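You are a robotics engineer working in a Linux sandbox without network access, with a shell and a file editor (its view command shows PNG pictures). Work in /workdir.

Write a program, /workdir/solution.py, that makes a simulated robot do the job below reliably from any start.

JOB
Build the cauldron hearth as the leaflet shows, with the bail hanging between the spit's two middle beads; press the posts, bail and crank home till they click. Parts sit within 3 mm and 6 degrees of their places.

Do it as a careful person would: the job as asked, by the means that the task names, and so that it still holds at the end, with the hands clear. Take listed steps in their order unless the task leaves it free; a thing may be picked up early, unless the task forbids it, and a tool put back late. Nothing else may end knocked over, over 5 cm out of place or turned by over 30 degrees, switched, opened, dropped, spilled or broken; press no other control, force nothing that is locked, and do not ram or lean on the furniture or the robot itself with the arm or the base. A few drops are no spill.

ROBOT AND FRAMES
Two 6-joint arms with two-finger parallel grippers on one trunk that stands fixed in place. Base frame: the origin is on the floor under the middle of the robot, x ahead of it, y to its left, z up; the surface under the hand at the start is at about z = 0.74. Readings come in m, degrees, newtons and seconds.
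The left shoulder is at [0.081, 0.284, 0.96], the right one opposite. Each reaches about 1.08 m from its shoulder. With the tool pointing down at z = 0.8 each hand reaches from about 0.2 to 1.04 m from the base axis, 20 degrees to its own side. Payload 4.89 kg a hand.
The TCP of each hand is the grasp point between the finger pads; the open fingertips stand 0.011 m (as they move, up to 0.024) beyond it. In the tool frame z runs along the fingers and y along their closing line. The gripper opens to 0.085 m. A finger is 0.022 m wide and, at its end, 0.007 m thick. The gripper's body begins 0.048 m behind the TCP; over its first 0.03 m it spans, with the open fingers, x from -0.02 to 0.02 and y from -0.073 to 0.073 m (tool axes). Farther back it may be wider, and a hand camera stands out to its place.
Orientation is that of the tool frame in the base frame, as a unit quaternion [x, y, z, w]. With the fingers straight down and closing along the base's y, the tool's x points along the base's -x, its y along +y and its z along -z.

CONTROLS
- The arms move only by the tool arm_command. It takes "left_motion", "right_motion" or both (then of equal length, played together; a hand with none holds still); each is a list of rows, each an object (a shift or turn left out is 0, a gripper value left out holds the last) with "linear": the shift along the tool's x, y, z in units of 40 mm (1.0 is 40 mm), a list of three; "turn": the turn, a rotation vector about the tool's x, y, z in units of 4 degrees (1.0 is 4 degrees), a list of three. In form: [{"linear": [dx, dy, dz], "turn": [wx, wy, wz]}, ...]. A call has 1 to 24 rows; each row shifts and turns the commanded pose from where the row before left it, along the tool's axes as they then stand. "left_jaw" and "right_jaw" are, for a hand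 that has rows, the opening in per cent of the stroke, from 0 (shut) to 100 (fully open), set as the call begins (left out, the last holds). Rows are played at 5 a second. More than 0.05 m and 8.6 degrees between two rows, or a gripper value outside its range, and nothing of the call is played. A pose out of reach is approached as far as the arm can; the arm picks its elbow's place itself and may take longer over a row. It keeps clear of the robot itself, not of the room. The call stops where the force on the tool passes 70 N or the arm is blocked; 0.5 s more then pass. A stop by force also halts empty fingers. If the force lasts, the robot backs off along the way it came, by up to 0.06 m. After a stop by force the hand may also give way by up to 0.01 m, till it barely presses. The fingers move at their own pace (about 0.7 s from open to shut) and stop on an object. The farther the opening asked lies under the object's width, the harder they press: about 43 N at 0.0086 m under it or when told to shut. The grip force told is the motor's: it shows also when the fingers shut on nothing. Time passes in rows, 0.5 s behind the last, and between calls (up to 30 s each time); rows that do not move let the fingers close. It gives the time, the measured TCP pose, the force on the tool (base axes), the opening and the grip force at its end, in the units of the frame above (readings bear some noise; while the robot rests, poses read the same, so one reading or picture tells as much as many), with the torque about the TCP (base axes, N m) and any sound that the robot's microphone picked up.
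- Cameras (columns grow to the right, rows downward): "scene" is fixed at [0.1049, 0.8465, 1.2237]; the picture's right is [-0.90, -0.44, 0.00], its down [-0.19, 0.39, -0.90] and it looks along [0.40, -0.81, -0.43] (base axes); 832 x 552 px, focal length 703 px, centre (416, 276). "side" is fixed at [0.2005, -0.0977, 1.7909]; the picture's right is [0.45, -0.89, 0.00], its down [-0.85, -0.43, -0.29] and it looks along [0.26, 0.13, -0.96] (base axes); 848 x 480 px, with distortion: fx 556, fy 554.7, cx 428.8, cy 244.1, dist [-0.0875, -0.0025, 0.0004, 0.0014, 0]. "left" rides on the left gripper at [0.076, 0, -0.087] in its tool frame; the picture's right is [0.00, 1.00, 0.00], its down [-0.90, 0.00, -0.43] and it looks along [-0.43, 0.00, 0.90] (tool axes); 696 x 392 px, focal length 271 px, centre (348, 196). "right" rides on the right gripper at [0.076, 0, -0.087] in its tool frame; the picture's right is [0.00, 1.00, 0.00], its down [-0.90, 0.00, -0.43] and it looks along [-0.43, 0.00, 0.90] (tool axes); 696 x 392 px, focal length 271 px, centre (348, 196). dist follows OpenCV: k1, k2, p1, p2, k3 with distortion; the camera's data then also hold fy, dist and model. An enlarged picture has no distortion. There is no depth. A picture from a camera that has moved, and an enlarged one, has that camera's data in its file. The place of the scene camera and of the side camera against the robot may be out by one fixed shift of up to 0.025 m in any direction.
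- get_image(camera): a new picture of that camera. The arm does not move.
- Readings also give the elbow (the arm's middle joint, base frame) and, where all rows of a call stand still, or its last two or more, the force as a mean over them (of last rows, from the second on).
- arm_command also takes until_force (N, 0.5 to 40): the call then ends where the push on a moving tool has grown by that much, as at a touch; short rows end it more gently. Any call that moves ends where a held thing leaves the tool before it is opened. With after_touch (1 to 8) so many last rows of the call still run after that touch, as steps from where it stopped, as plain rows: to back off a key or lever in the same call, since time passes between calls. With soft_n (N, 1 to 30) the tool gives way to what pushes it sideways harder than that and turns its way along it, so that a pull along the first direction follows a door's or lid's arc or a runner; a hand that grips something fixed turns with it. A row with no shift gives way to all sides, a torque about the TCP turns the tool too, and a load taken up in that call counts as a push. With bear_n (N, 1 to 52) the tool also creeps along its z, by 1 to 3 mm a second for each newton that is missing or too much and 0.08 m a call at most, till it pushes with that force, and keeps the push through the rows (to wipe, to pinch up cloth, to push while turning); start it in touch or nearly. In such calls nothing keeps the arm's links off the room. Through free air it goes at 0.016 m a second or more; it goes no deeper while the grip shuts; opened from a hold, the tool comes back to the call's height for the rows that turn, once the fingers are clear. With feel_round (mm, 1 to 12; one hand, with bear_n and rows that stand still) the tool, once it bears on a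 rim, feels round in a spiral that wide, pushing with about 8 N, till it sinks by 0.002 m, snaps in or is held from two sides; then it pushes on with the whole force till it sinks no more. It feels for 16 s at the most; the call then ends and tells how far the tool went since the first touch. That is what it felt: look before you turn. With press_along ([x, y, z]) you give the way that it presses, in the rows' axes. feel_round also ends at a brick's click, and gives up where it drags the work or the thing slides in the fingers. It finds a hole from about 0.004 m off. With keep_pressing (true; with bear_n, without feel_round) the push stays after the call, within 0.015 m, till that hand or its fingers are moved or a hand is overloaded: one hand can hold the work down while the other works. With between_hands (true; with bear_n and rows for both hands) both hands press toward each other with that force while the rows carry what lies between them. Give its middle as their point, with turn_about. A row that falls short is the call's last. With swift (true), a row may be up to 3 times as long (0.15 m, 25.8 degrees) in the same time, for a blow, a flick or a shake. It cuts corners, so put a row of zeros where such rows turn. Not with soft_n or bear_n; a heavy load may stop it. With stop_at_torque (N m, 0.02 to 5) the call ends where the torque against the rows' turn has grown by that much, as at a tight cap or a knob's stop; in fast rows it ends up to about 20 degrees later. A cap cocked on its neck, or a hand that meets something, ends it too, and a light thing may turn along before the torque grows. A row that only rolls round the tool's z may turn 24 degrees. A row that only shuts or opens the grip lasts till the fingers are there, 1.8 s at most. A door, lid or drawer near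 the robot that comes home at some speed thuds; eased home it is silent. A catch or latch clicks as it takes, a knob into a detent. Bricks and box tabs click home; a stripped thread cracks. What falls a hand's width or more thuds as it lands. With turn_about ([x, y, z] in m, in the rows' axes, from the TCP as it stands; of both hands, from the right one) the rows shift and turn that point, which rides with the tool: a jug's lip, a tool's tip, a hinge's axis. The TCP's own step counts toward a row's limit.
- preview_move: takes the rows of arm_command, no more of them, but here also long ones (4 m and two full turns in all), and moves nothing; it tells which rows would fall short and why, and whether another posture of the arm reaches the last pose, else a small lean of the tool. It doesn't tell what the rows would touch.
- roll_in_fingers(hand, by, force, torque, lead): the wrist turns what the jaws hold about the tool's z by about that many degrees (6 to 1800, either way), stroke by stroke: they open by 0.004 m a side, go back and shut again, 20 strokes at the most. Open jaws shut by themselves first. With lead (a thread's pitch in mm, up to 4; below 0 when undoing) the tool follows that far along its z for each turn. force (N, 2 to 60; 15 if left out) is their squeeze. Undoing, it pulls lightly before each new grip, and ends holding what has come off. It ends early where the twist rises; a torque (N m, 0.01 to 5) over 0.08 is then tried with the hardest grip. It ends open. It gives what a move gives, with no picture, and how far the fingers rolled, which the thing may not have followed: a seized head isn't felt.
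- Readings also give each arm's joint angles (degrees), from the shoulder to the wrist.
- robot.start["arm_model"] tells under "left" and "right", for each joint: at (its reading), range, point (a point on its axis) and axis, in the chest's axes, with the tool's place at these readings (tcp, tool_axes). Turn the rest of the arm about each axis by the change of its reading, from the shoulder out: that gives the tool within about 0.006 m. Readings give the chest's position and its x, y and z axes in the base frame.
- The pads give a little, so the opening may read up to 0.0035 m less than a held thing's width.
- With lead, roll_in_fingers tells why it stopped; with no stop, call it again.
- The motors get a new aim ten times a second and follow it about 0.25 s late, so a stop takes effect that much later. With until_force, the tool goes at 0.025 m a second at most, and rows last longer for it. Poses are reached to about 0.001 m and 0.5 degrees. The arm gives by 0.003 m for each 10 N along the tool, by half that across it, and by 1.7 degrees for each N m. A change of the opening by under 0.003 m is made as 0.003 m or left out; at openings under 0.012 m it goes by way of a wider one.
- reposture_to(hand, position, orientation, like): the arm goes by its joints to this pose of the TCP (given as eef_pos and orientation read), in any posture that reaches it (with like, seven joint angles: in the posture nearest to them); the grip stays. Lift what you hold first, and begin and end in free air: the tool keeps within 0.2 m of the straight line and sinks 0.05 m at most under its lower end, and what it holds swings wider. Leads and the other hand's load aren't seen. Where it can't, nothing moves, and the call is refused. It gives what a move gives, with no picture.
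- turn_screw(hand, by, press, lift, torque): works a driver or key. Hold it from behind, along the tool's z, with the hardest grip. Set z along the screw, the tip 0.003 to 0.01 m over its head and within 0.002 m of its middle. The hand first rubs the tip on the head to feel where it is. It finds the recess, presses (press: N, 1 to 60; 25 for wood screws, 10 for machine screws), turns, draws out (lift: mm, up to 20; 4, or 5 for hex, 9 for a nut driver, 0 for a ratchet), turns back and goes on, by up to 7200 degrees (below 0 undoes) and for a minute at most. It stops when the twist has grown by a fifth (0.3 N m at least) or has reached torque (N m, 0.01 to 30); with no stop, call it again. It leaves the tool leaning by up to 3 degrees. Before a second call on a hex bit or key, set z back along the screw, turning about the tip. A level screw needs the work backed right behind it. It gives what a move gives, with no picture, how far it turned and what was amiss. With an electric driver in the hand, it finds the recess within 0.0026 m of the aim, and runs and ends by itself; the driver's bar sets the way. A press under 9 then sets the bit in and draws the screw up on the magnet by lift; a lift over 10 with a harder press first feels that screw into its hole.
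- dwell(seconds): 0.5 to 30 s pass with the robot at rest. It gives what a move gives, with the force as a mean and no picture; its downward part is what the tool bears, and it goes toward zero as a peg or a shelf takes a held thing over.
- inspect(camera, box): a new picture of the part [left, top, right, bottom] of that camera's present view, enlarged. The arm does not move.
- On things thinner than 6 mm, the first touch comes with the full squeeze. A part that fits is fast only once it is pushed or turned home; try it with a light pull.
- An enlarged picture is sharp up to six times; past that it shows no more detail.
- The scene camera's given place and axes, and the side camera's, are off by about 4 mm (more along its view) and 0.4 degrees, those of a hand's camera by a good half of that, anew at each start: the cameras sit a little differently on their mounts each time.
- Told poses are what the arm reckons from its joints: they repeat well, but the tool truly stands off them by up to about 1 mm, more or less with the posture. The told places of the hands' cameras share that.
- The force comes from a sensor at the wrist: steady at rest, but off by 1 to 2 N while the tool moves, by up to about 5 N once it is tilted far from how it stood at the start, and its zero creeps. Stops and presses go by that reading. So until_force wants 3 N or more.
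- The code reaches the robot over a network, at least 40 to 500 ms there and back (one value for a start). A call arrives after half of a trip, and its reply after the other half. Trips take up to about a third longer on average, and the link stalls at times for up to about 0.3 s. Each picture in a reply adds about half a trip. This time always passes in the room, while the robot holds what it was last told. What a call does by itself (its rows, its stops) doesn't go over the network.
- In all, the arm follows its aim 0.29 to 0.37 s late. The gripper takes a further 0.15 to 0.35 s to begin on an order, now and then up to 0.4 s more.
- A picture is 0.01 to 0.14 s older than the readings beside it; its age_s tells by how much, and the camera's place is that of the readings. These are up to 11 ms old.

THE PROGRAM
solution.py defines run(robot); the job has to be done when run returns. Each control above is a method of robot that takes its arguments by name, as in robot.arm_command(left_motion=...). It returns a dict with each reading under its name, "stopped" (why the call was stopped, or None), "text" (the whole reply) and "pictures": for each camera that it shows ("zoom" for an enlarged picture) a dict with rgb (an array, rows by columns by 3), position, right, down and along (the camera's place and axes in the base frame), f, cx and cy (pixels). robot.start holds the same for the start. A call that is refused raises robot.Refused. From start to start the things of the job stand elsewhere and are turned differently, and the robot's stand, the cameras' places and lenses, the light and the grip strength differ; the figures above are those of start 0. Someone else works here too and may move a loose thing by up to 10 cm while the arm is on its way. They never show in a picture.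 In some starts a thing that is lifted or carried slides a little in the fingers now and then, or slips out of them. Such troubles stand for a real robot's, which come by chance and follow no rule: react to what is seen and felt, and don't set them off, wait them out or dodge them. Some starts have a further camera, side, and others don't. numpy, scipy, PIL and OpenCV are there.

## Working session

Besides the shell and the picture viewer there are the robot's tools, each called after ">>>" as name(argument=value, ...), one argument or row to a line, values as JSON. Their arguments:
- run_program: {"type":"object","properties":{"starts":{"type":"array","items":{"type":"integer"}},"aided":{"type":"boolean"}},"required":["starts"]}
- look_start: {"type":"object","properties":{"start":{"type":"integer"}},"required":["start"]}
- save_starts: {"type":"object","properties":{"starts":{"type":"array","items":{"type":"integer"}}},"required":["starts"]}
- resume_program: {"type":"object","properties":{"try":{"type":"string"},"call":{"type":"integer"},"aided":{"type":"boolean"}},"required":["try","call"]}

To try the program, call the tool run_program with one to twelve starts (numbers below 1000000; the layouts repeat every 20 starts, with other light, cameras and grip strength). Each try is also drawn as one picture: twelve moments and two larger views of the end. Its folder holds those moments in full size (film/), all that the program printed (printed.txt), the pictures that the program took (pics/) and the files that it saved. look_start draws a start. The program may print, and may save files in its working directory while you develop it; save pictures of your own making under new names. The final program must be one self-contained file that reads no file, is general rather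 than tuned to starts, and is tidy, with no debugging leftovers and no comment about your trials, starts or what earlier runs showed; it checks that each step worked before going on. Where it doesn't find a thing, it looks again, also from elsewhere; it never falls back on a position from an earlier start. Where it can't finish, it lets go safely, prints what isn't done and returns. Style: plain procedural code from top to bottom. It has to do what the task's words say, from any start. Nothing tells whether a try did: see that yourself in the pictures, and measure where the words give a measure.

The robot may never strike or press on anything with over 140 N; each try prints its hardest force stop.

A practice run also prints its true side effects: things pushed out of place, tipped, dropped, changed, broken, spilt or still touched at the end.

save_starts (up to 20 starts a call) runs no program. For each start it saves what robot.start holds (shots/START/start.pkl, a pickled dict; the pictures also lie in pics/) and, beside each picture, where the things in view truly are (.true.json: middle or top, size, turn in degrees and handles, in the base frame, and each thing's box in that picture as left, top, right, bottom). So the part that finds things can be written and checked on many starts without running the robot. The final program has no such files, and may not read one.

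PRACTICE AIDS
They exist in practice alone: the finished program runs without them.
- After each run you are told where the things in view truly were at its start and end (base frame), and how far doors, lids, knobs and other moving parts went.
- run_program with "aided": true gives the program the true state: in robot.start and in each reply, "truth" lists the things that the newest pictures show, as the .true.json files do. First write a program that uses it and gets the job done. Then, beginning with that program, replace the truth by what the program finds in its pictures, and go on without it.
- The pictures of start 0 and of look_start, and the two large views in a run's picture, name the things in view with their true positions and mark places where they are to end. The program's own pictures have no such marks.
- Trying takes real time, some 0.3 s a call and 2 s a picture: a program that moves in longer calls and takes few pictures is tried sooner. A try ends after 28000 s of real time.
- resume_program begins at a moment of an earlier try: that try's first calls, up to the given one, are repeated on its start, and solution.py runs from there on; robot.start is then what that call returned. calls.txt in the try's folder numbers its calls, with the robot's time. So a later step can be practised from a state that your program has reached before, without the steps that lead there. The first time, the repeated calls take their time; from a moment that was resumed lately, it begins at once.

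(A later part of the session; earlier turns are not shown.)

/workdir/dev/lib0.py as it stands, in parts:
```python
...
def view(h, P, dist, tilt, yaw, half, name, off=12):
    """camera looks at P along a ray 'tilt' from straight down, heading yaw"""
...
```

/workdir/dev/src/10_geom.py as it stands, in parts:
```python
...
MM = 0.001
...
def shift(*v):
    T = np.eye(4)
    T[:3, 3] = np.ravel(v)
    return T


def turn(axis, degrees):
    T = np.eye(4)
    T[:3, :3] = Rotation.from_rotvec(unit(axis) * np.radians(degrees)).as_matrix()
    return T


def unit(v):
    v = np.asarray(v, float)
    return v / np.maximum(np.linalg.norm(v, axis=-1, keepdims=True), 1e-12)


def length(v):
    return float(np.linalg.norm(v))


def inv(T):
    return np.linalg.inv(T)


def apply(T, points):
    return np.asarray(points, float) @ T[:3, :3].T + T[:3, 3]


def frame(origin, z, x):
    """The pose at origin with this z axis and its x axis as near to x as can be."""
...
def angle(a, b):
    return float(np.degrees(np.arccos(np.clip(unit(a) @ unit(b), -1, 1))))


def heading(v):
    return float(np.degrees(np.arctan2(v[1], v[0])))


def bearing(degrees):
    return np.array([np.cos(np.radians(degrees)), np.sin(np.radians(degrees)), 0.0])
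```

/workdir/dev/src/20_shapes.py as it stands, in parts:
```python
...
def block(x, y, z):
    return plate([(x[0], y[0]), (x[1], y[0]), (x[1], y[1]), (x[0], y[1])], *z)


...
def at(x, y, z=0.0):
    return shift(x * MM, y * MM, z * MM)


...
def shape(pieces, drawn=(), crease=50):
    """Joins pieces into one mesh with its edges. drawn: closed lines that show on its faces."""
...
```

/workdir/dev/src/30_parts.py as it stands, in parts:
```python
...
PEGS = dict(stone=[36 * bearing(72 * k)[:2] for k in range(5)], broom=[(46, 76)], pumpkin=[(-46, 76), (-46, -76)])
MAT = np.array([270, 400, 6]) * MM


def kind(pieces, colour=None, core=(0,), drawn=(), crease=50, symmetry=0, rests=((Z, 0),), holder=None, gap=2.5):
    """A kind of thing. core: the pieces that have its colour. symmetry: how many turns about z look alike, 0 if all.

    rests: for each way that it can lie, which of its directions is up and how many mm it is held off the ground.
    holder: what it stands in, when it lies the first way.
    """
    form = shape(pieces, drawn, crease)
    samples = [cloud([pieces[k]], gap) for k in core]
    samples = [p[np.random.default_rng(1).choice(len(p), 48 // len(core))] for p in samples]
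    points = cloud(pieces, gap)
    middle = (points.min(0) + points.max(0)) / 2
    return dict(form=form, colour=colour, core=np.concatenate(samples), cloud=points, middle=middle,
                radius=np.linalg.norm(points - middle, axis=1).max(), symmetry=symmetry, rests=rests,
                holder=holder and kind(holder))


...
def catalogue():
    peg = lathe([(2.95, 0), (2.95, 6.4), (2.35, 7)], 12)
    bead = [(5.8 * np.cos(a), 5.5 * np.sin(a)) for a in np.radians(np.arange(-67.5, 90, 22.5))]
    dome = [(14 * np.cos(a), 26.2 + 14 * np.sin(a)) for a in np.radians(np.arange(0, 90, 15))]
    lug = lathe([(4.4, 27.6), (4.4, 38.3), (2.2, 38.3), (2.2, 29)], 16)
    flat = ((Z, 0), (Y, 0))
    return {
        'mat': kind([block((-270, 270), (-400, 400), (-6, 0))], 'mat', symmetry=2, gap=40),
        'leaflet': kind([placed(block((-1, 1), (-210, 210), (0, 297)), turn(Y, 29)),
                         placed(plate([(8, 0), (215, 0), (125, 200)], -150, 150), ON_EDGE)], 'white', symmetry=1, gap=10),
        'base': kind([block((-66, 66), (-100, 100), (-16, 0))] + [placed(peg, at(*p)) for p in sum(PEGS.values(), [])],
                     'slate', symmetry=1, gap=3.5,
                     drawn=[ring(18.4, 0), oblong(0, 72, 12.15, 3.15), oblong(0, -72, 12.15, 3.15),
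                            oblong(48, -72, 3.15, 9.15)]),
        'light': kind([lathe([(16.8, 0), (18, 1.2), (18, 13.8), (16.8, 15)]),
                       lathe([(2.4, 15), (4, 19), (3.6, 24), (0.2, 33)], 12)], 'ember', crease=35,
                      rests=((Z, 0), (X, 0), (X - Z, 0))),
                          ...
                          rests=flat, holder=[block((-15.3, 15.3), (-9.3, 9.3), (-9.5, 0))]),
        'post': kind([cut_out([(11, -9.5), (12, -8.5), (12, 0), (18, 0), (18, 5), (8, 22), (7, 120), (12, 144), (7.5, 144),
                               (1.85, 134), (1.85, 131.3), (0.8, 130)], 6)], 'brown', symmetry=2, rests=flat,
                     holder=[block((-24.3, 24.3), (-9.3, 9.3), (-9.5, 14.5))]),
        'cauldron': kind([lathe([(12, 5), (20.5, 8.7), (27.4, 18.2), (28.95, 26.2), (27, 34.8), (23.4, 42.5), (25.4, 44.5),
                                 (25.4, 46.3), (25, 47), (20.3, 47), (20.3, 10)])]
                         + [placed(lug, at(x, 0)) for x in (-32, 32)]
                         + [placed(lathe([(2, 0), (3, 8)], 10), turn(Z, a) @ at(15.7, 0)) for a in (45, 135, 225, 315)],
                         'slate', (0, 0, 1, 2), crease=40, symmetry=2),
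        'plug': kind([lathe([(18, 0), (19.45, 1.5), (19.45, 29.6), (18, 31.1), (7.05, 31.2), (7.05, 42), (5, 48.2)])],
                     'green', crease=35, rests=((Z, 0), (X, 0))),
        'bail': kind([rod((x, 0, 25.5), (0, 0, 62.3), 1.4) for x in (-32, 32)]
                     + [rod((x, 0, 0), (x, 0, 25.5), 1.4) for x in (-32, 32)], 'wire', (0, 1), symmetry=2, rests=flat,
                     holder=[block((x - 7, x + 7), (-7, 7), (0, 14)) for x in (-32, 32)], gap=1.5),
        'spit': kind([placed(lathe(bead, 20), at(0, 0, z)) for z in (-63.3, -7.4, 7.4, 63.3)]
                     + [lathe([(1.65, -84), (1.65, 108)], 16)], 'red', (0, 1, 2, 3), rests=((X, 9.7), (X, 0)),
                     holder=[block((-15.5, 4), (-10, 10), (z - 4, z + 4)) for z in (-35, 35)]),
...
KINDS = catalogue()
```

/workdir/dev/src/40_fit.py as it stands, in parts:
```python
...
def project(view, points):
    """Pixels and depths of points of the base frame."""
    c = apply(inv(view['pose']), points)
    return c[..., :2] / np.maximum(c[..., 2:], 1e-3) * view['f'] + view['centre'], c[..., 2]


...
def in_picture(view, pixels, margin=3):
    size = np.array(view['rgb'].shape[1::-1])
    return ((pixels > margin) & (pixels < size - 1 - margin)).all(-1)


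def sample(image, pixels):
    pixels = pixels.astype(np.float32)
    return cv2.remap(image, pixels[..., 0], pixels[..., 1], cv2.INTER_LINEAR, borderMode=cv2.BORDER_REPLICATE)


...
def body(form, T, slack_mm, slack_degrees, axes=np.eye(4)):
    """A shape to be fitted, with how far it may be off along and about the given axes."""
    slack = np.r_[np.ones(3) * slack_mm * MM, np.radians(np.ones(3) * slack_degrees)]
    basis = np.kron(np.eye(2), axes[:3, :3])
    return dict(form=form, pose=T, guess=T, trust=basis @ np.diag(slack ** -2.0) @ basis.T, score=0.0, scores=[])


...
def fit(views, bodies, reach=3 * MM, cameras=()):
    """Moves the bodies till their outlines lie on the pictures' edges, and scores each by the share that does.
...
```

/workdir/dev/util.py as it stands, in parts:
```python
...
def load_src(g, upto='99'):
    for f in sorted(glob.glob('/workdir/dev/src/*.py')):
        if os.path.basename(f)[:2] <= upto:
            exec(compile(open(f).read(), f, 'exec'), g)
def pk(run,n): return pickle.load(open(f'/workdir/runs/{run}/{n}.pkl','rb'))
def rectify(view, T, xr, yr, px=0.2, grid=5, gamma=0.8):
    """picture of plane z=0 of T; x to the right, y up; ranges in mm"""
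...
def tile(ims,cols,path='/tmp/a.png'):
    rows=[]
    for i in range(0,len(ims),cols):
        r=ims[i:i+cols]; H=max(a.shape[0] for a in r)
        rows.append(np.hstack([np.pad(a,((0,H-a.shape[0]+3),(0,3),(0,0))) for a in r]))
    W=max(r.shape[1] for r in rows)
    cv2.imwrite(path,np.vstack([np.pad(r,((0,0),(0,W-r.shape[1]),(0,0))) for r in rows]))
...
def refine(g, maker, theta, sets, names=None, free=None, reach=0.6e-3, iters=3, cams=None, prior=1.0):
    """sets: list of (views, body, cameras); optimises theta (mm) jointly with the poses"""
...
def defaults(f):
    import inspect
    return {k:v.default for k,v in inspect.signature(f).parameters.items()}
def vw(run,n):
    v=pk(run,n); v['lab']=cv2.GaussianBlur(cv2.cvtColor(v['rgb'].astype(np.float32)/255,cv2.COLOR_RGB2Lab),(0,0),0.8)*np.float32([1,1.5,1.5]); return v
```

View /tmp/a.png

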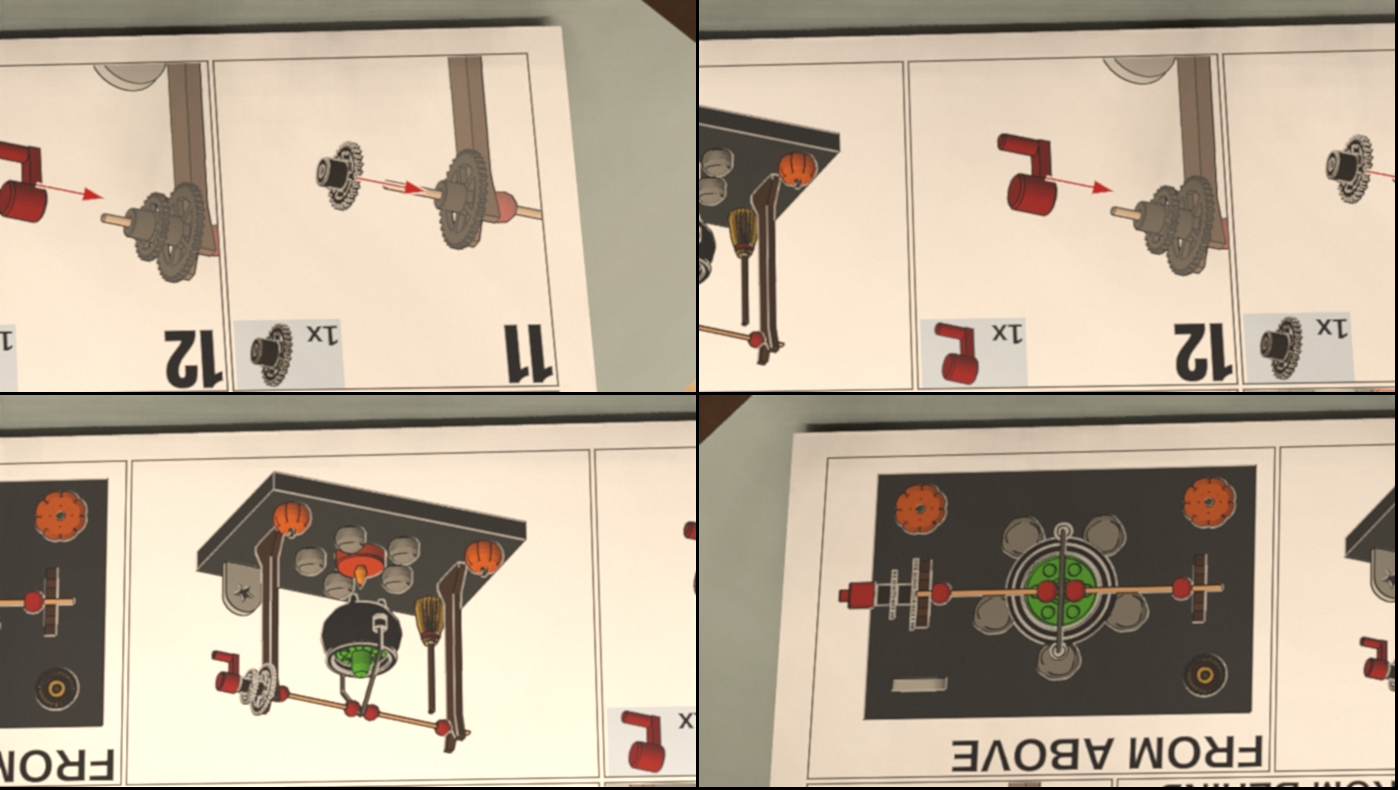

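```bash
cd /workdir/dev; python3 -c "
from util import *
im=pk('003_start0','leaf13')['rgb'][...,::-1]
# corners in tile coordinates minus (699,395)
src=np.float32([[879-699,475-395],[1256-699,466-395],[1251-699,712-395],[864-699,719-395]])
# (y,x) mm: left-top in picture = front right
S=6
def P(y,x): return [(-y+125)*S,(-x+75)*S]
dst=np.float32([P(-100,-66),P(100,-66),P(100,66),P(-100,66)])
H=cv2.getPerspectiveTransform(src,dst)
o=cv2.warpPerspective(im,H,(250*S,150*S),flags=cv2.INTER_CUBIC)
o=(255*(o/255.)**0.7).astype(np.uint8)
for y in range(-120,125,5):
    u=int(P(y,0)[0]); cv2.line(o,(u,int(P(0,-22)[1])),(u,int(P(0,-26 if y%10 else -30)[1])),(255,0,0),1)
    if y%10==0: cv2.putText(o,str(y),(u-12,int(P(0,-33)[1])),0,0.4,(255,0,0),1)
cv2.imwrite('/tmp/a.png',o)
"
```

```text
(no output)
```

View /tmp/a.png

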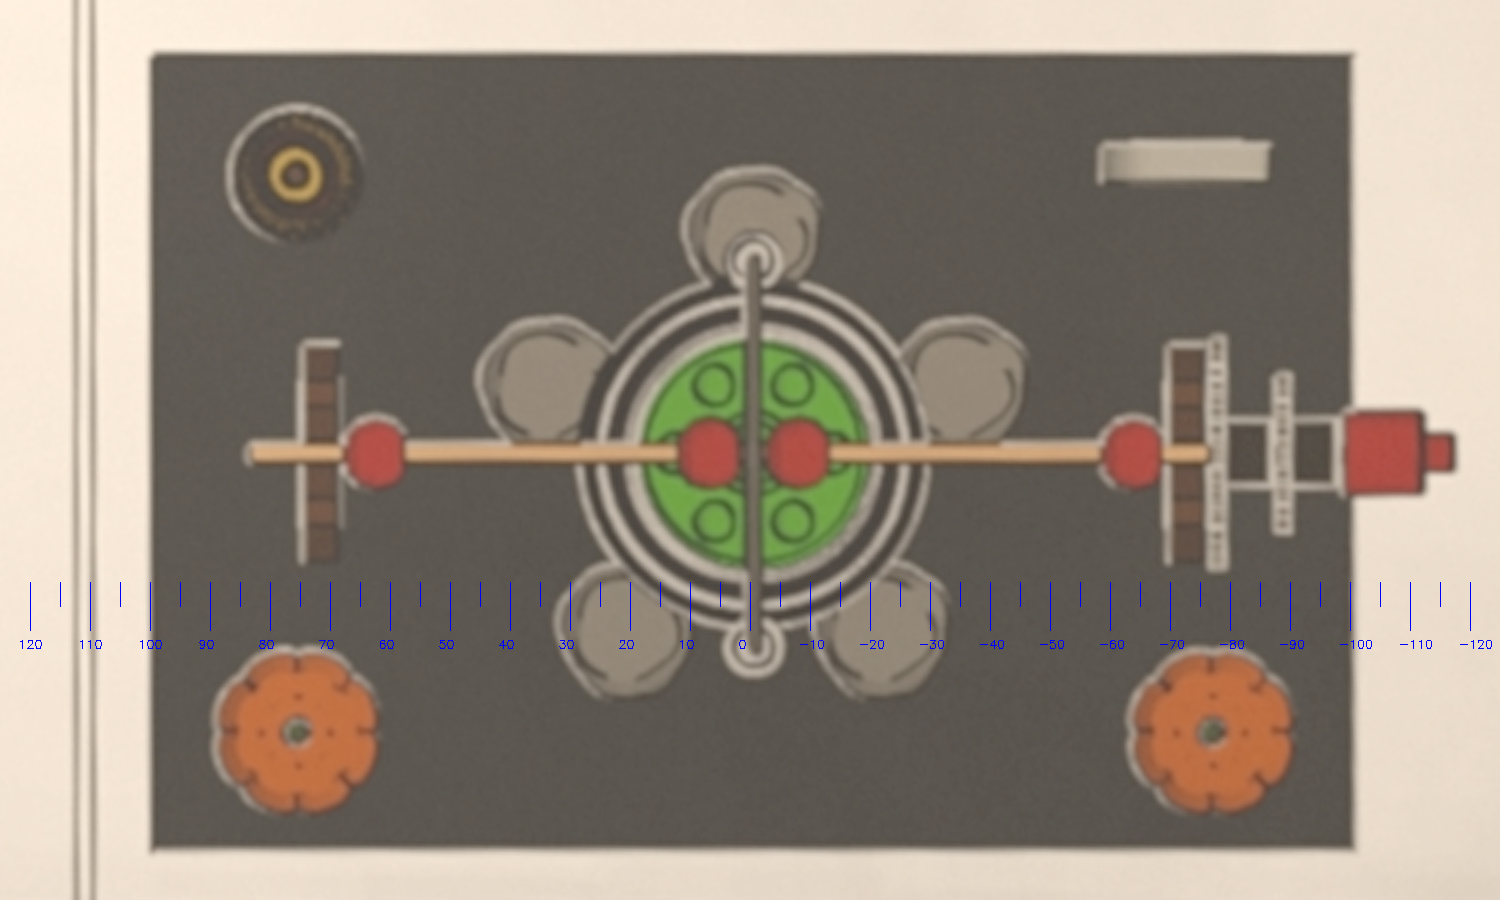

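```bash
cd /workdir/dev; cat >> util.py <<'E'
def truth(s):
    tr=[]
    for c in ('scene','side','left','right'):
        for t in json.load(open(f'/workdir/shots/{s%20}/pics/000_{c}.true.json'))['things']:
            if not any(t['centre']==u['centre'] for u in tr): tr.append(t)
    return tr
NAMES=[f'{h}{k}' for h in ('left','right') for k in range(6)]
E
cat > t.py <<'E'
from util import *
load_src(globals()); G=globals()
ims=[]
for s in (0,3,4,9):
    b=[t for t in truth(s) if t['name']=='hearth base'][0]; B=shift(*b['centre'][:2],0.746)@turn(Z,b['yaw']+90)
    V=[vw(f'010_start{s}',n) for n in NAMES]
    R=np.array([rectify(v,B@turn(Z,-90),(-560,620),(-260,440),px=1.6,grid=50) for v in V]).astype(np.float32)
    xs=np.arange(-560,620,1.6); ys=np.arange(440,-260,-1.6)
    P=apply(B@turn(Z,-90),np.stack(list(np.meshgrid(xs,ys))+[np.zeros((len(ys),len(xs)))],-1)*1e-3)
    d=np.array([np.where(in_picture(v,project(v,P)[0]),np.linalg.norm(P-v['pose'][:3,3],axis=-1),9) for v in V])
    ims.append(np.take_along_axis(R,d.argmin(0)[None,...,None],0)[0].astype(np.uint8))
tile(ims,2)
E
python3 t.py
```

```text
(no output)
```

View /tmp/a.png

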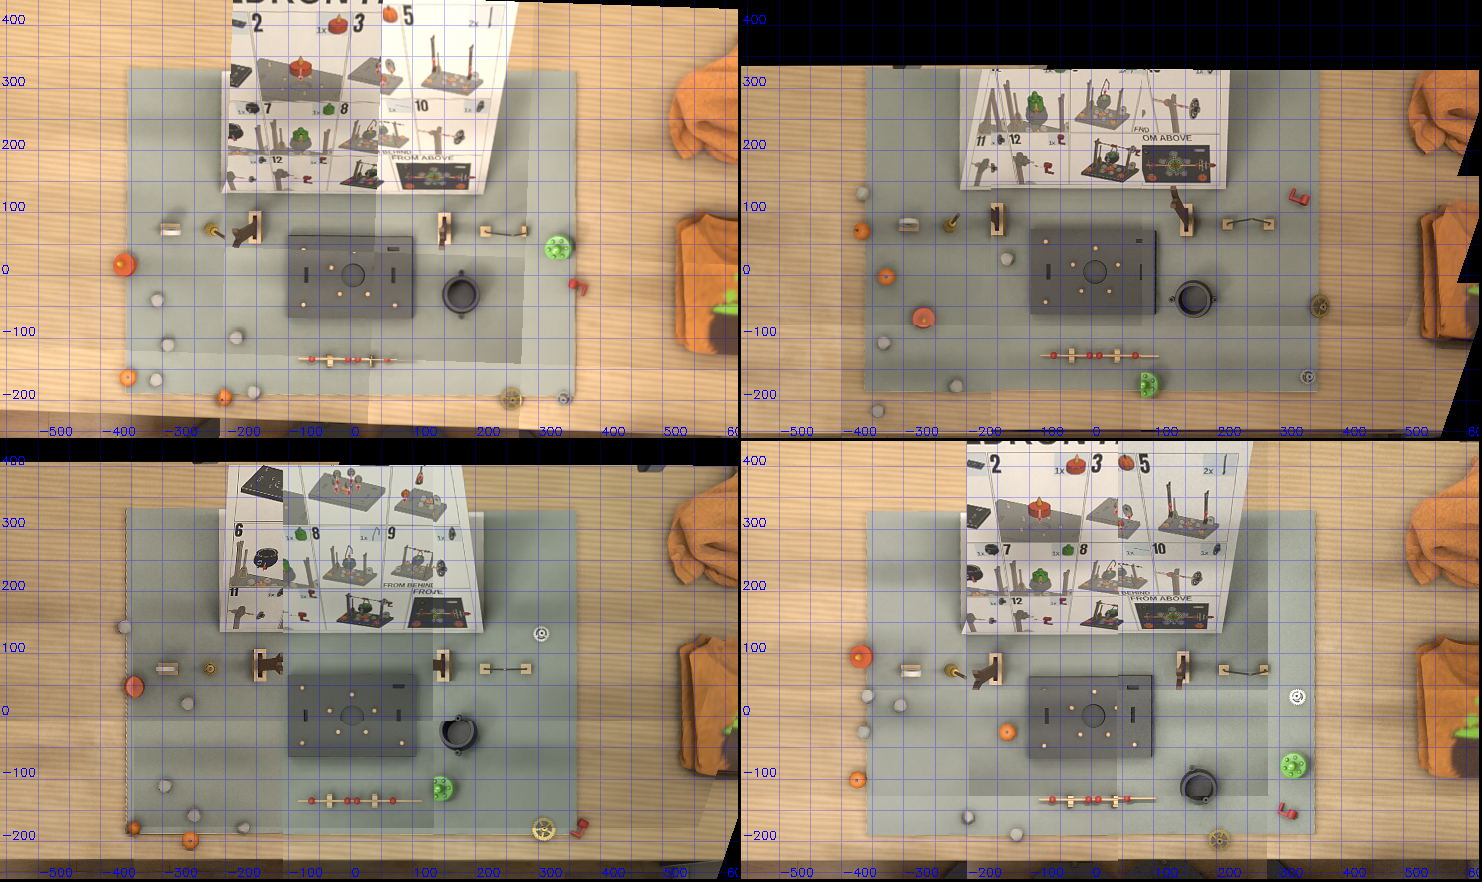

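```bash
cd /workdir/dev; sed -i "s/block((-270, 270), (-400, 400), (-6, 0))/block((-260, 260), (-360, 360), (-6, 0))/; s/MAT = np.array(\[270, 400, 6\])/MAT = np.array([260, 360, 6])/; s/turn(Y, 29)/turn(Y, 30)/" src/30_parts.py
cat > t.py <<'E'
from util import *
load_src(globals()); G=globals()
def mat(a=260,b=360): return shape([block((-a,a),(-b,b),(-6,0))])
KN={'fire light':'light','hearth stone':'stone','small pumpkin':'pumpkin','toy broom':'broom','headstone':'headstone','lugged cauldron':'cauldron','potion plug':'plug','beaded spit':'spit','big spit gear':'big gear','little spit gear':'little gear','hearth base':'base'}
from collections import defaultdict
S=defaultdict(list); allposes={}
for s in range(10):
    tr=truth(s)
    b=[t for t in tr if t['name']=='hearth base'][0]; B=shift(*b['centre'][:2],0.762)@turn(Z,b['yaw']+90)
    V=[vw(f'010_start{s}',n) for n in NAMES]
    bb=body(KINDS['base']['form'],B,1,1); fit(V,[bb],5e-3,[(V[:6],3,0.3),(V[6:],3,0.3)]); B=bb['pose']
    m=body(mat(),B@at(70,0,-16),[10,10,0.5],[0.05,0.05,3]); fit(V,[m],8e-3)
    if s<4: refine(G,mat,defaults(mat),[(V,m,[])],reach=3e-3,prior=20)
    print(s,'mat',inv(B)@m['pose'][:,3],heading((inv(B)@m['pose'])[:3,0]))
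    items=[]
    for t in tr:
        k=KN[t['name']]
        if k=='base': items.append((k,B)); continue
        if k=='spit': T=frame(t['centre'],B[:3,1]*-1,Z)@at(0,0,-12)
        else: T=shift(t['centre'])@turn(Z,t['yaw']+(180 if k=='headstone' else 0))@shift(-KINDS[k]['middle'])
        o=body(KINDS[k]['form'],T,1.5,2 if t['tilt'] in(0,90) else 20); fit(V,[o],3e-3); items.append((k,o['pose']))
    for k,T in (('post',B@at(80,150,-6.5)),('post',B@at(80,-150,-6.5)),('bail',B@at(73,-245,-16)@turn(Z,90))):
        o=body(KINDS[k]['form'],T,3,2); fit(V,[o],4e-3); items.append((k,o['pose']))
    allposes[s]=items
    for v in V:
        lg=np.log(cv2.GaussianBlur(v['rgb'].astype(np.float32),(0,0),1.0)+4)
        F=np.dstack([lg[...,0]-lg[...,1],lg[...,2]-lg[...,1],lg[...,1]])
        g=np.stack(np.meshgrid(np.arange(-180,50,6),np.arange(-350,350,6),[-16]),-1).reshape(-1,3)*MM
        uv=project(v,apply(B,g))[0]; ok=in_picture(v,uv)&~((abs(g[:,0])<0.08)&(abs(g[:,1])<0.12))
        if ok.sum()<200: continue
        ms=sample(F,uv[ok][None])[0]; ref=np.median(ms,0); S['mat'].append(ms[::20]-ref); S['abs'].append(ref[None])
        g=np.stack(np.meshgrid(np.arange(-180,300,6),np.r_[np.arange(-480,-380,6),np.arange(380,480,6)],[-22]),-1).reshape(-1,3)*MM
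        uv=project(v,apply(B,g))[0]; ok=in_picture(v,uv)
        if ok.sum()>50: S['table'].append(sample(F,uv[ok][None])[0][::10]-ref)
        for k,T in items:
            uv=project(v,apply(T,KINDS[k]['core']*0.85+0.15*KINDS[k]['core'].mean(0)*(k not in('spit','bail'))+0.15*KINDS[k]['core']*(k in('spit','bail'))))[0]
            if in_picture(v,uv).all(): S[k].append(sample(F,uv[None])[0]-ref)
pickle.dump(allposes,open('/tmp/allposes.pkl','wb'))
for k,a in S.items():
    a=np.concatenate(a); print(f'{k:12s}',len(a),*[np.round(np.percentile(a[:,i],[5,25,50,75,95]),2) for i in range(3)])
import matplotlib
E
python3 t.py 2>&1 | tail -40
```

```text
{'a': '258.78±0.07', 'b': '358.91±0.05'}
  score [0.75 0.89 0.84 0.88 0.94 0.54 0.84 0.92 0.83 0.83 0.86 0.58] [0.554  0.0399 0.7471]
0 mat [ 0.0699  0.     -0.0158  1.    ] 0.007980303337168022
{'a': '258.58±0.07', 'b': '358.71±0.05'}
  score [0.84 0.97 0.96 0.93 0.92 0.57 0.79 0.96 0.91 0.94 0.96 0.57] [ 0.5516 -0.0193  0.748 ]
1 mat [ 0.0697 -0.0001 -0.0139  1.    ] -0.0045878182837748695
{'a': '258.70±0.11', 'b': '358.96±0.06'}
  score [0.92 0.94 0.54 0.59 0.88 0.68 0.92 0.94 0.67 0.61 0.92 0.85] [0.6779 0.0642 0.7461]
2 mat [ 0.07    0.     -0.0158  1.    ] 0.015862101204172578
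{'a': '258.80±0.17', 'b': '359.12±0.07'}
  score [0.78 0.69 0.61 0.64 0.91 0.65 0.91 0.89 0.65 0.66 0.91 0.91] [ 0.6735 -0.1603  0.7454]
3 mat [ 0.07    0.0003 -0.0167  1.    ] -0.01737393048840652
4 mat [ 0.0712 -0.     -0.0177  1.    ] 0.019260244152965896
5 mat [ 0.0713 -0.0005 -0.0172  1.    ] 0.022498764586362616
6 mat [ 0.071  -0.0011 -0.018   1.    ] 0.02559889547072051
7 mat [ 0.0711 -0.0014 -0.0174  1.    ] -0.0731502217854721
8 mat [ 0.0709 -0.0003 -0.0161  1.    ] 0.031414758927640056
9 mat [ 0.0716  0.0008 -0.019   1.    ] -0.029776304272567302
mat          9503 [-0.01 -0.   -0.    0.    0.06] [-0.02 -0.   -0.    0.    0.01] [-0.46 -0.05  0.    0.03  0.1 ]
abs          104 [-0.07 -0.03 -0.02  0.01  0.03] [-0.16 -0.14 -0.12 -0.1  -0.07] [4.71 4.82 4.9  5.   5.14]
table        8664 [0.21 0.22 0.23 0.24 0.26] [-0.27 -0.25 -0.23 -0.22 -0.19] [-0.11  0.01  0.08  0.14  0.23]
light        1872 [0.62 0.73 0.79 0.84 0.9 ] [-0.82 -0.5  -0.36 -0.27 -0.16] [-0.93 -0.52 -0.39 -0.27 -0.17]
stone        10320 [0.05 0.06 0.06 0.07 0.1 ] [-0.03  0.    0.01  0.02  0.03] [-0.61 -0.21  0.02  0.12  0.21]
broom        2544 [0.19 0.22 0.23 0.26 0.35] [-0.82 -0.74 -0.63 -0.53 -0.39] [-0.79 -0.57 -0.45 -0.34 -0.1 ]
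headstone    2160 [0.04 0.06 0.07 0.1  0.17] [-0.15 -0.05 -0.02  0.    0.04] [-0.55 -0.32 -0.17  0.08  0.4 ]
post         2880 [0.15 0.24 0.3  0.33 0.37] [-0.33 -0.26 -0.22 -0.18 -0.07] [-1.34 -1.18 -1.05 -0.74 -0.13]
pumpkin      4032 [0.53 0.63 0.66 0.69 0.72] [-1.   -0.89 -0.78 -0.66 -0.48] [-0.85 -0.49 -0.31 -0.2  -0.09]
base         1728 [0.02 0.03 0.03 0.04 0.05] [0.01 0.03 0.04 0.04 0.05] [-0.66 -0.51 -0.47 -0.43 -0.35]
cauldron     2208 [0.03 0.05 0.06 0.07 0.11] [-0.02  0.02  0.05  0.07  0.08] [-2.51 -1.68 -1.18 -0.82 -0.54]
spit         1776 [0.39 0.55 0.74 0.94 1.06] [-0.16 -0.1  -0.06 -0.03 -0.01] [-1.08 -0.93 -0.77 -0.59 -0.36]
plug         2016 [-0.61 -0.54 -0.49 -0.41 -0.27] [-1.31 -1.06 -0.9  -0.7  -0.44] [-0.41 -0.13  0.03  0.15  0.28]
bail         1776 [0.01 0.03 0.05 0.14 0.21] [-0.25 -0.14 -0.05 -0.02 -0.01] [-0.7  -0.52 -0.4  -0.3  -0.16]
big gear     1584 [0.1  0.17 0.2  0.22 0.27] [-0.64 -0.46 -0.4  -0.34 -0.17] [-0.84 -0.54 -0.36 -0.13  0.27]
little gear  1824 [0.03 0.05 0.06 0.06 0.08] [-0.02  0.    0.02  0.03  0.07] [-0.57 -0.26 -0.09  0.12  0.4 ]
Traceback (most recent call last):
  File "/workdir/dev/t.py", line 41, in <module>
    import matplotlib
ModuleNotFoundError: No module named 'matplotlib'
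```

```bash
cd /workdir/dev; cat > src/45_find.py <<'E'


# ---------------------------------------------------------------- finding things

# Against the mat: log(red / green), log(blue / green) and log(brightness), as (middle, spread).
COLOURS = dict(mat=((0, 0, -0.1), (0.025, 0.025, 0.4)), table=((0.23, -0.23, 0), (0.04, 0.05, 0.4)),
               white=((0.065, -0.01, 0.2), (0.03, 0.05, 0.6)), grey=((0.062, 0.015, 0), (0.025, 0.03, 0.45)),
               slate=((0.035, 0.04, -0.5), (0.03, 0.03, 0.3)), black=((0.06, 0.05, -1.5), (0.06, 0.06, 0.6)),
               ember=((0.8, -0.36, -0.4), (0.12, 0.2, 0.5)), orange=((0.66, -0.8, -0.35), (0.09, 0.18, 0.5)),
               straw=((0.24, -0.63, -0.45), (0.08, 0.16, 0.4)), brown=((0.3, -0.22, -1.1), (0.09, 0.1, 0.35)),
               green=((-0.49, -0.9, 0), (0.15, 0.35, 0.5)), red=((0.9, -0.06, -0.8), (0.25, 0.12, 0.45)),
               brass=((0.19, -0.44, -0.3), (0.07, 0.11, 0.6)), wire=((0.04, -0.03, -0.6), (0.15, 0.15, 0.25)))
ROOM = {}
THINGS = []


def tint(view):
    level = np.log(cv2.GaussianBlur(view['rgb'].astype(np.float32), (0, 0), 1.0) + 4)
    return np.dstack([level[..., 0] - level[..., 1], level[..., 2] - level[..., 1], level[..., 1]])


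def colour_cast(views):
    """The mat's hue as a camera shows it: the one that is common together with the table's."""
    hues = np.concatenate([tint(view)[::4, ::4, :2].reshape(-1, 2) for view in views])
    counts = cv2.GaussianBlur(np.histogram2d(*hues.T, bins=200, range=[(-1, 1)] * 2)[0], (0, 0), 1.5)
    both = counts * np.roll(counts, np.round(np.multiply(COLOURS['table'][0][:2], -100)).astype(int), (0, 1))
    return (np.array(np.unravel_index(both.argmax(), both.shape)) - 99.5) / 100


def likeness(view, colour):
    """How much each pixel has this colour, from 0 to 1, and whether nothing is in front of it."""
    values = tint(view) - np.float32([*view['camera']['cast'], 0])
    plain = np.minimum(*[np.linalg.norm(values[..., :2] - COLOURS[c][0][:2], axis=2) for c in ('mat', 'table')]) < 0.04
    if colour == 'wire':
        values[..., 2] -= cv2.morphologyEx(values[..., 2], cv2.MORPH_CLOSE, np.ones((int(view['f'] / 40),) * 2))
    else:
        values[..., 2] -= np.median(values[..., 2][plain] if plain.any() else values[..., 2])
    middle, spread = np.float32(COLOURS[colour])
    clear = np.pad(np.ones(np.subtract(plain.shape, 2), np.float32), 1)
    for form, T in view['screens']:
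        pixels, depth = project(view, apply(T, form['points']))
        for face in form['faces'][(depth[form['faces']] > 0.01).all(1)]:
            cv2.fillConvexPoly(clear, np.round(pixels[face]).astype(np.int32), 0)
    return np.dstack([np.exp(-0.5 * (((values - middle) / spread) ** 2).sum(2)) * clear, clear])


def ground(points):
    """The height of the table, the mat or the base under each point."""
    height = np.full(np.shape(points)[:-1], ROOM['table'])
    for name in ('mat', 'base'):
        if name in ROOM:
            local, half = apply(inv(ROOM[name]['pose']), points), KINDS[name]['form']['points'].max(0)
            height[(abs(local[..., :2]) < half[:2]).all(-1)] = ROOM[name]['pose'][2, 3]
    return height


def resting(entry, up, lift):
    """The pose of a kind that lies with this direction up, over the origin of a floor."""
    T = inv(frame([0, 0, 0], up, X if abs(unit(up)[0]) < 0.9 else Z))
    return shift(*-apply(T, entry['core'].mean(0))[:2], lift * MM - apply(T, entry['cloud'])[:, 2].min()) @ T


def laid(entry, T):
    """T as a thing would lie there: on its nearest side, and tipped if it reaches over an edge."""
    ups = [(unit(up), lift) for up, lift in entry['rests']]
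    if entry['symmetry'] == 0:
        ups = [(turn(Z, heading(T[2, :3]))[:3, :3] @ up, lift) for up, lift in ups]
    elif entry['symmetry'] == 2:
        ups += [(up * [-1, -1, 1], lift) for up, lift in ups]
    up, lift = min(ups, key=lambda rest: angle(rest[0], T[2, :3]))
    centre = apply(T, entry['core'].mean(0))

    def set_down(pose, tip):
        pose = shift(centre) @ tip @ shift(-apply(pose, entry['core'].mean(0))) @ pose
        points = apply(pose, entry['cloud'])
        return shift(0, 0, lift * MM + (ground(points) - points[:, 2]).max()) @ pose

    def height(pose):
        return apply(pose, entry['core'].mean(0))[2]

    now = T[:3, :3] @ up
    T = set_down(T, turn(np.cross(now, Z), angle(now, Z)))
    tips = [turn(bearing(heading(ROOM['mat']['pose'][:3, 0]) + a), 3) for a in range(0, 360, 45)] if 'mat' in ROOM else []
    for _ in range(13 if tips else 0):
        tipped = min((set_down(T, tip) for tip in tips), key=height)
        if height(tipped) > height(T) - 0.03 * MM:
            break
        T = tipped
    return T


def colour_peaks(name, views, low, high, count):
    """The likeliest poses of this kind between two corners, by where its colour shows in the pictures."""
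    entry = KINDS[name]
    cell = entry['cell']
    grid = np.stack(np.meshgrid(*[np.arange(a - entry['radius'], b + entry['radius'], cell) for a, b in zip(low, high)],
                                [0.0], indexing='ij'), -1)[:, :, 0]
    grid[..., 2] = ground(grid)
    images = [likeness(view, entry['colour']) for view in views]
    layers = {}

    def share(points, cells):
        total = 0
        for i, j, k in np.round(points / [cell, cell, 2 * cell]).astype(int):
            if k not in layers:
                sums = sum(sample(image, project(view, grid + 2 * cell * k * Z)[0]) for view, image in zip(views, images))
                layers[k] = np.pad(sums[..., 0] / (sums[..., 1] + 0.2), 100)
            total = total + layers[k][cells[0] + i + 100, cells[1] + j + 100]
        return total / len(points)

    everywhere = np.indices(grid.shape[:2])
    peaks = []
    for up, lift in entry['rests']:
        rest = resting(entry, up, lift)
        core, body_points = apply(rest, entry['core']), apply(rest, entry['cloud'])
        span = np.linalg.norm(body_points[:, :2], axis=1).max()
        ways = np.array([bearing(a) for a in range(0, 360, 15)])
        halo = body_points[(body_points @ ways.T).argmax(0)] + 2.5 * cell * ways
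        halo[:, 2] = np.median(core[:, 2])
        lit = np.max([share(np.array([[0, 0, z]]), everywhere) for z in core[:, 2]], 0) > 0.25
        cells = np.nonzero(cv2.dilate(lit.astype(np.uint8), np.ones((int(2 * span / cell) | 1,) * 2)))
        full = 360 if abs(up[2]) < 0.999 * length(up) else 360 / entry['symmetry'] if entry['symmetry'] else 1
        turns = [turn(Z, a) for a in np.arange(0, full, np.degrees(2 * cell / span))]
        scores = np.array([share(apply(T, core), cells) - share(apply(T, halo), cells) for T in turns])
        best, places = scores.max(0), grid[cells]
        for _ in range(count if len(best) else 0):
            k = best.argmax()
            if best[k] > 0.08:
                peaks.append((best[k], shift(places[k]) @ turns[scores[:, k].argmax()] @ rest))
            best[np.linalg.norm(places - places[k], axis=1) < min(span, 0.03)] = 0
    return sorted(peaks, key=lambda peak: -peak[0])
E
python3 - <<'E'
import re
p='/workdir/dev/src/30_parts.py'; s=open(p).read()
s=s.replace("holder=holder and kind(holder))","holder=holder and kind(holder), cell=np.clip(gap, 2, 8) * MM)")
s=s.replace("'slate', (0, 0, 1, 2), crease=40","'black', (0, 0, 1, 2), crease=40")
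s=s.replace("block((-260, 260), (-360, 360), (-6, 0))","block((-259, 259), (-359, 359), (-6, 0))").replace("MAT = np.array([260, 360, 6]) * MM\n","")
open(p,'w').write(s)
E
cat > t.py <<'E'
from util import *
load_src(globals()); G=globals()
import time
AP=pickle.load(open('/tmp/allposes.pkl','rb'))
def load(s):
    V=[vw(f'010_start{s}',n) for n in NAMES]
    for g in (V[:6],V[6:]):
        cam=dict(cast=colour_cast(g))
        for v in g: v['camera']=cam
    return V
if __name__=='__main__':
  for s in map(int,sys.argv[1:]):
    V=load(s); ROOM.clear(); ROOM['table']=0.74
    B=[T for k,T in AP[s] if k=='base'][0]
    print('start',s,V[0]['camera'],V[6]['camera'])
    for name in ('mat','base','leaflet'):
        t=time.time(); P=colour_peaks(name,V,(0.2,-0.6),(1.0,0.6),2)
        print(name,round(time.time()-t,1),[(round(sc,2),np.round((inv(B)@T)[:3,3]*1e3).tolist(),round(heading((inv(B)@T)[:3,0]))) for sc,T in P])
        if name=='mat': ROOM['mat']=dict(pose=B@at(70,0,-16))
    for v in V: v['screens']=[(KINDS['leaflet']['form'],B@at(133,0,-14))]
    for name in list(KINDS)[3:]:
        t=time.time(); tr=[T for k,T in AP[s] if k==name]; P=colour_peaks(name,V,(0.2,-0.6),(1.0,0.6),len(tr)+3)
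        c=KINDS[name]['core'].mean(0)
        def who(T):
            d=[(length((apply(T,c)-apply(U,KINDS[k]['core'].mean(0)))[:2]),k) for k,U in AP[s]]; d,k=min(d); return f'{k[:6] if k!=name else "OK"}{d*1e3:.0f}' if d<0.03 else '-'
        print(f'{name:11s}',round(time.time()-t,1),' '.join(f'{sc:.2f}:{who(T)}/{angle(T[:3,2],Z):.0f}' for sc,T in P[:max(7,len(tr)*3+3)]))
E
python3 t.py 0 3
```

```text
start 0 {'cast': array([ 0.015, -0.135])} {'cast': array([ 0.025, -0.145])}
mat 1.4 [(np.float32(0.58), [73.0, 36.0, -17.0], 18), (np.float32(0.56), [105.0, 35.0, -17.0], 18)]
base 2.9 [(np.float32(0.7), [-1.0, -6.0, 0.0], -179), (np.float32(0.61), [-27.0, -4.0, 0.0], 24)]
leaflet 1.1 [(np.float32(0.38), [303.0, 60.0, -17.0], -175), (np.float32(0.37), [310.0, 28.0, -17.0], -175)]
light       0.9 0.32:OK3/135 0.31:OK6/90 0.29:OK3/0 0.16:OK21/135 0.11:OK22/135 0.11:OK25/90 0.11:-/90
stone       0.8 0.69:OK1/90 0.69:OK1/90 0.68:OK4/90 0.66:OK1/90 0.63:OK1/180 0.61:OK1/0 0.61:OK1/0 0.60:OK1/180 0.59:OK4/0 0.59:OK4/180 0.57:OK3/0 0.55:OK2/90 0.55:OK1/180 0.51:-/90 0.50:-/90 0.45:-/90 0.41:OK1/0 0.40:OK2/180
pumpkin     0.9 0.53:OK1/90 0.46:OK4/145 0.45:OK4/0 0.36:OK2/90 0.30:OK3/0 0.29:OK2/145 0.23:-/90 0.22:-/90 0.19:-/90
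broom       1.4 0.41:OK3/0 0.38:OK5/85 0.22:big ge5/85 0.16:big ge9/0 0.13:big ge8/0 0.12:OK15/0 0.11:-/85
headstone   1.6 0.47:-/0 0.43:-/90 0.43:-/90 0.42:stone6/0 0.41:-/90 0.41:stone4/0 0.40:-/90
post        6.6 0.46:-/90 0.43:-/90 0.40:OK3/0 0.39:-/0 0.36:-/0 0.36:-/0 0.35:-/0 0.35:-/90 0.34:-/90
cauldron    1.1 0.40:OK3/0 0.22:-/0 0.22:-/0 0.18:-/0
plug        1.1 0.53:OK3/90 0.35:OK2/0 0.15:-/90 0.15:-/90 0.13:OK27/90 0.09:OK21/0 0.09:OK24/0
bail        5.7 0.33:-/0 0.27:-/90 0.26:OK4/0 0.25:-/90 0.23:cauldr15/0 0.21:-/0 0.19:-/90
spit        2.8 0.49:OK3/90 0.32:OK2/90 0.26:-/90 0.26:-/90 0.25:-/90 0.25:-/90 0.20:-/90
big gear    0.7 0.53:OK3/150 0.48:OK5/0 0.45:OK3/180 0.18:broom7/150 0.16:OK24/150 0.15:broom6/0 0.15:broom9/180
little gear 0.8 0.80:stone3/133 0.77:stone5/133 0.76:stone3/133 0.76:stone1/133 0.67:stone1/180 0.65:stone3/180 0.63:stone1/0
crank       1.3 0.49:-/90 0.48:-/163 0.44:-/0 0.42:-/90 0.39:spit4/163 0.33:spit4/90 0.31:spit3/90
start 3 {'cast': array([ 0.015, -0.145])} {'cast': array([ 0.035, -0.155])}
mat 1.4 [(np.float32(0.58), [86.0, 36.0, -16.0], 16), (np.float32(0.58), [110.0, 3.0, -16.0], 14)]
base 3.2 [(np.float32(0.65), [5.0, -7.0, 0.0], -177), (np.float32(0.59), [34.0, 26.0, 0.0], -114)]
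leaflet 1.1 [(np.float32(0.38), [254.0, 96.0, -15.0], -177), (np.float32(0.38), [263.0, 27.0, -16.0], 179)]
light       0.9 0.50:OK2/90 0.48:OK2/135 0.43:OK4/0 0.17:OK22/135 0.16:OK25/90 0.16:OK27/90 0.15:OK23/90
stone       0.7 0.58:OK4/90 0.57:OK3/90 0.54:OK5/90 0.54:OK3/180 0.53:OK4/180 0.51:little3/90 0.50:OK4/180 0.49:OK3/90 0.47:-/90 0.46:OK3/90 0.46:OK5/0 0.45:OK3/0 0.45:OK5/180 0.44:OK6/0 0.44:little7/0 0.43:little5/180 0.43:-/90 0.41:OK5/180
pumpkin     0.8 0.46:OK3/90 0.42:OK3/90 0.42:OK0/145 0.39:OK5/0 0.36:OK1/145 0.35:OK3/0 0.17:OK12/145 0.17:OK12/90 0.16:OK15/145
broom       1.4 0.38:big ge5/85 0.35:OK1/85 0.27:OK1/0 0.23:big ge7/0 0.21:big ge11/0 0.12:OK13/0 0.11:-/85
headstone   1.5 0.41:-/90 0.39:-/90 0.38:-/90 0.34:-/90 0.33:stone3/0 0.30:stone2/0 0.30:stone3/0
post        6.5 0.55:-/0 0.52:-/0 0.50:-/0 0.49:-/90 0.46:-/0 0.45:-/0 0.42:-/90 0.40:-/90 0.38:-/90
cauldron    1.1 0.44:OK7/0 0.22:-/0 0.22:-/0 0.21:-/0
plug        1.0 0.50:OK6/90 0.41:OK8/0 0.15:OK25/90 0.13:-/90 0.11:-/90
bail        5.6 0.33:OK9/0 0.28:-/90 0.27:-/90 0.26:-/90 0.26:cauldr22/90 0.21:cauldr26/0 0.20:-/0
spit        2.8 0.43:OK7/90 0.40:OK7/90 0.30:-/90 0.28:-/90 0.24:-/90 0.23:-/90 0.22:-/90
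big gear    0.7 0.42:OK3/150 0.40:OK3/180 0.35:OK14/0 0.17:OK20/150 0.15:OK23/150 0.15:broom2/150 0.14:OK6/0
little gear 0.7 0.71:stone4/133 0.70:stone4/133 0.65:stone5/133 0.65:stone6/133 0.62:stone6/0 0.60:stone2/180 0.60:stone4/0
crank       1.3 0.52:-/90 0.51:-/90 0.49:-/163 0.47:-/0 0.39:spit4/163 0.35:spit8/90 0.34:spit10/90
```

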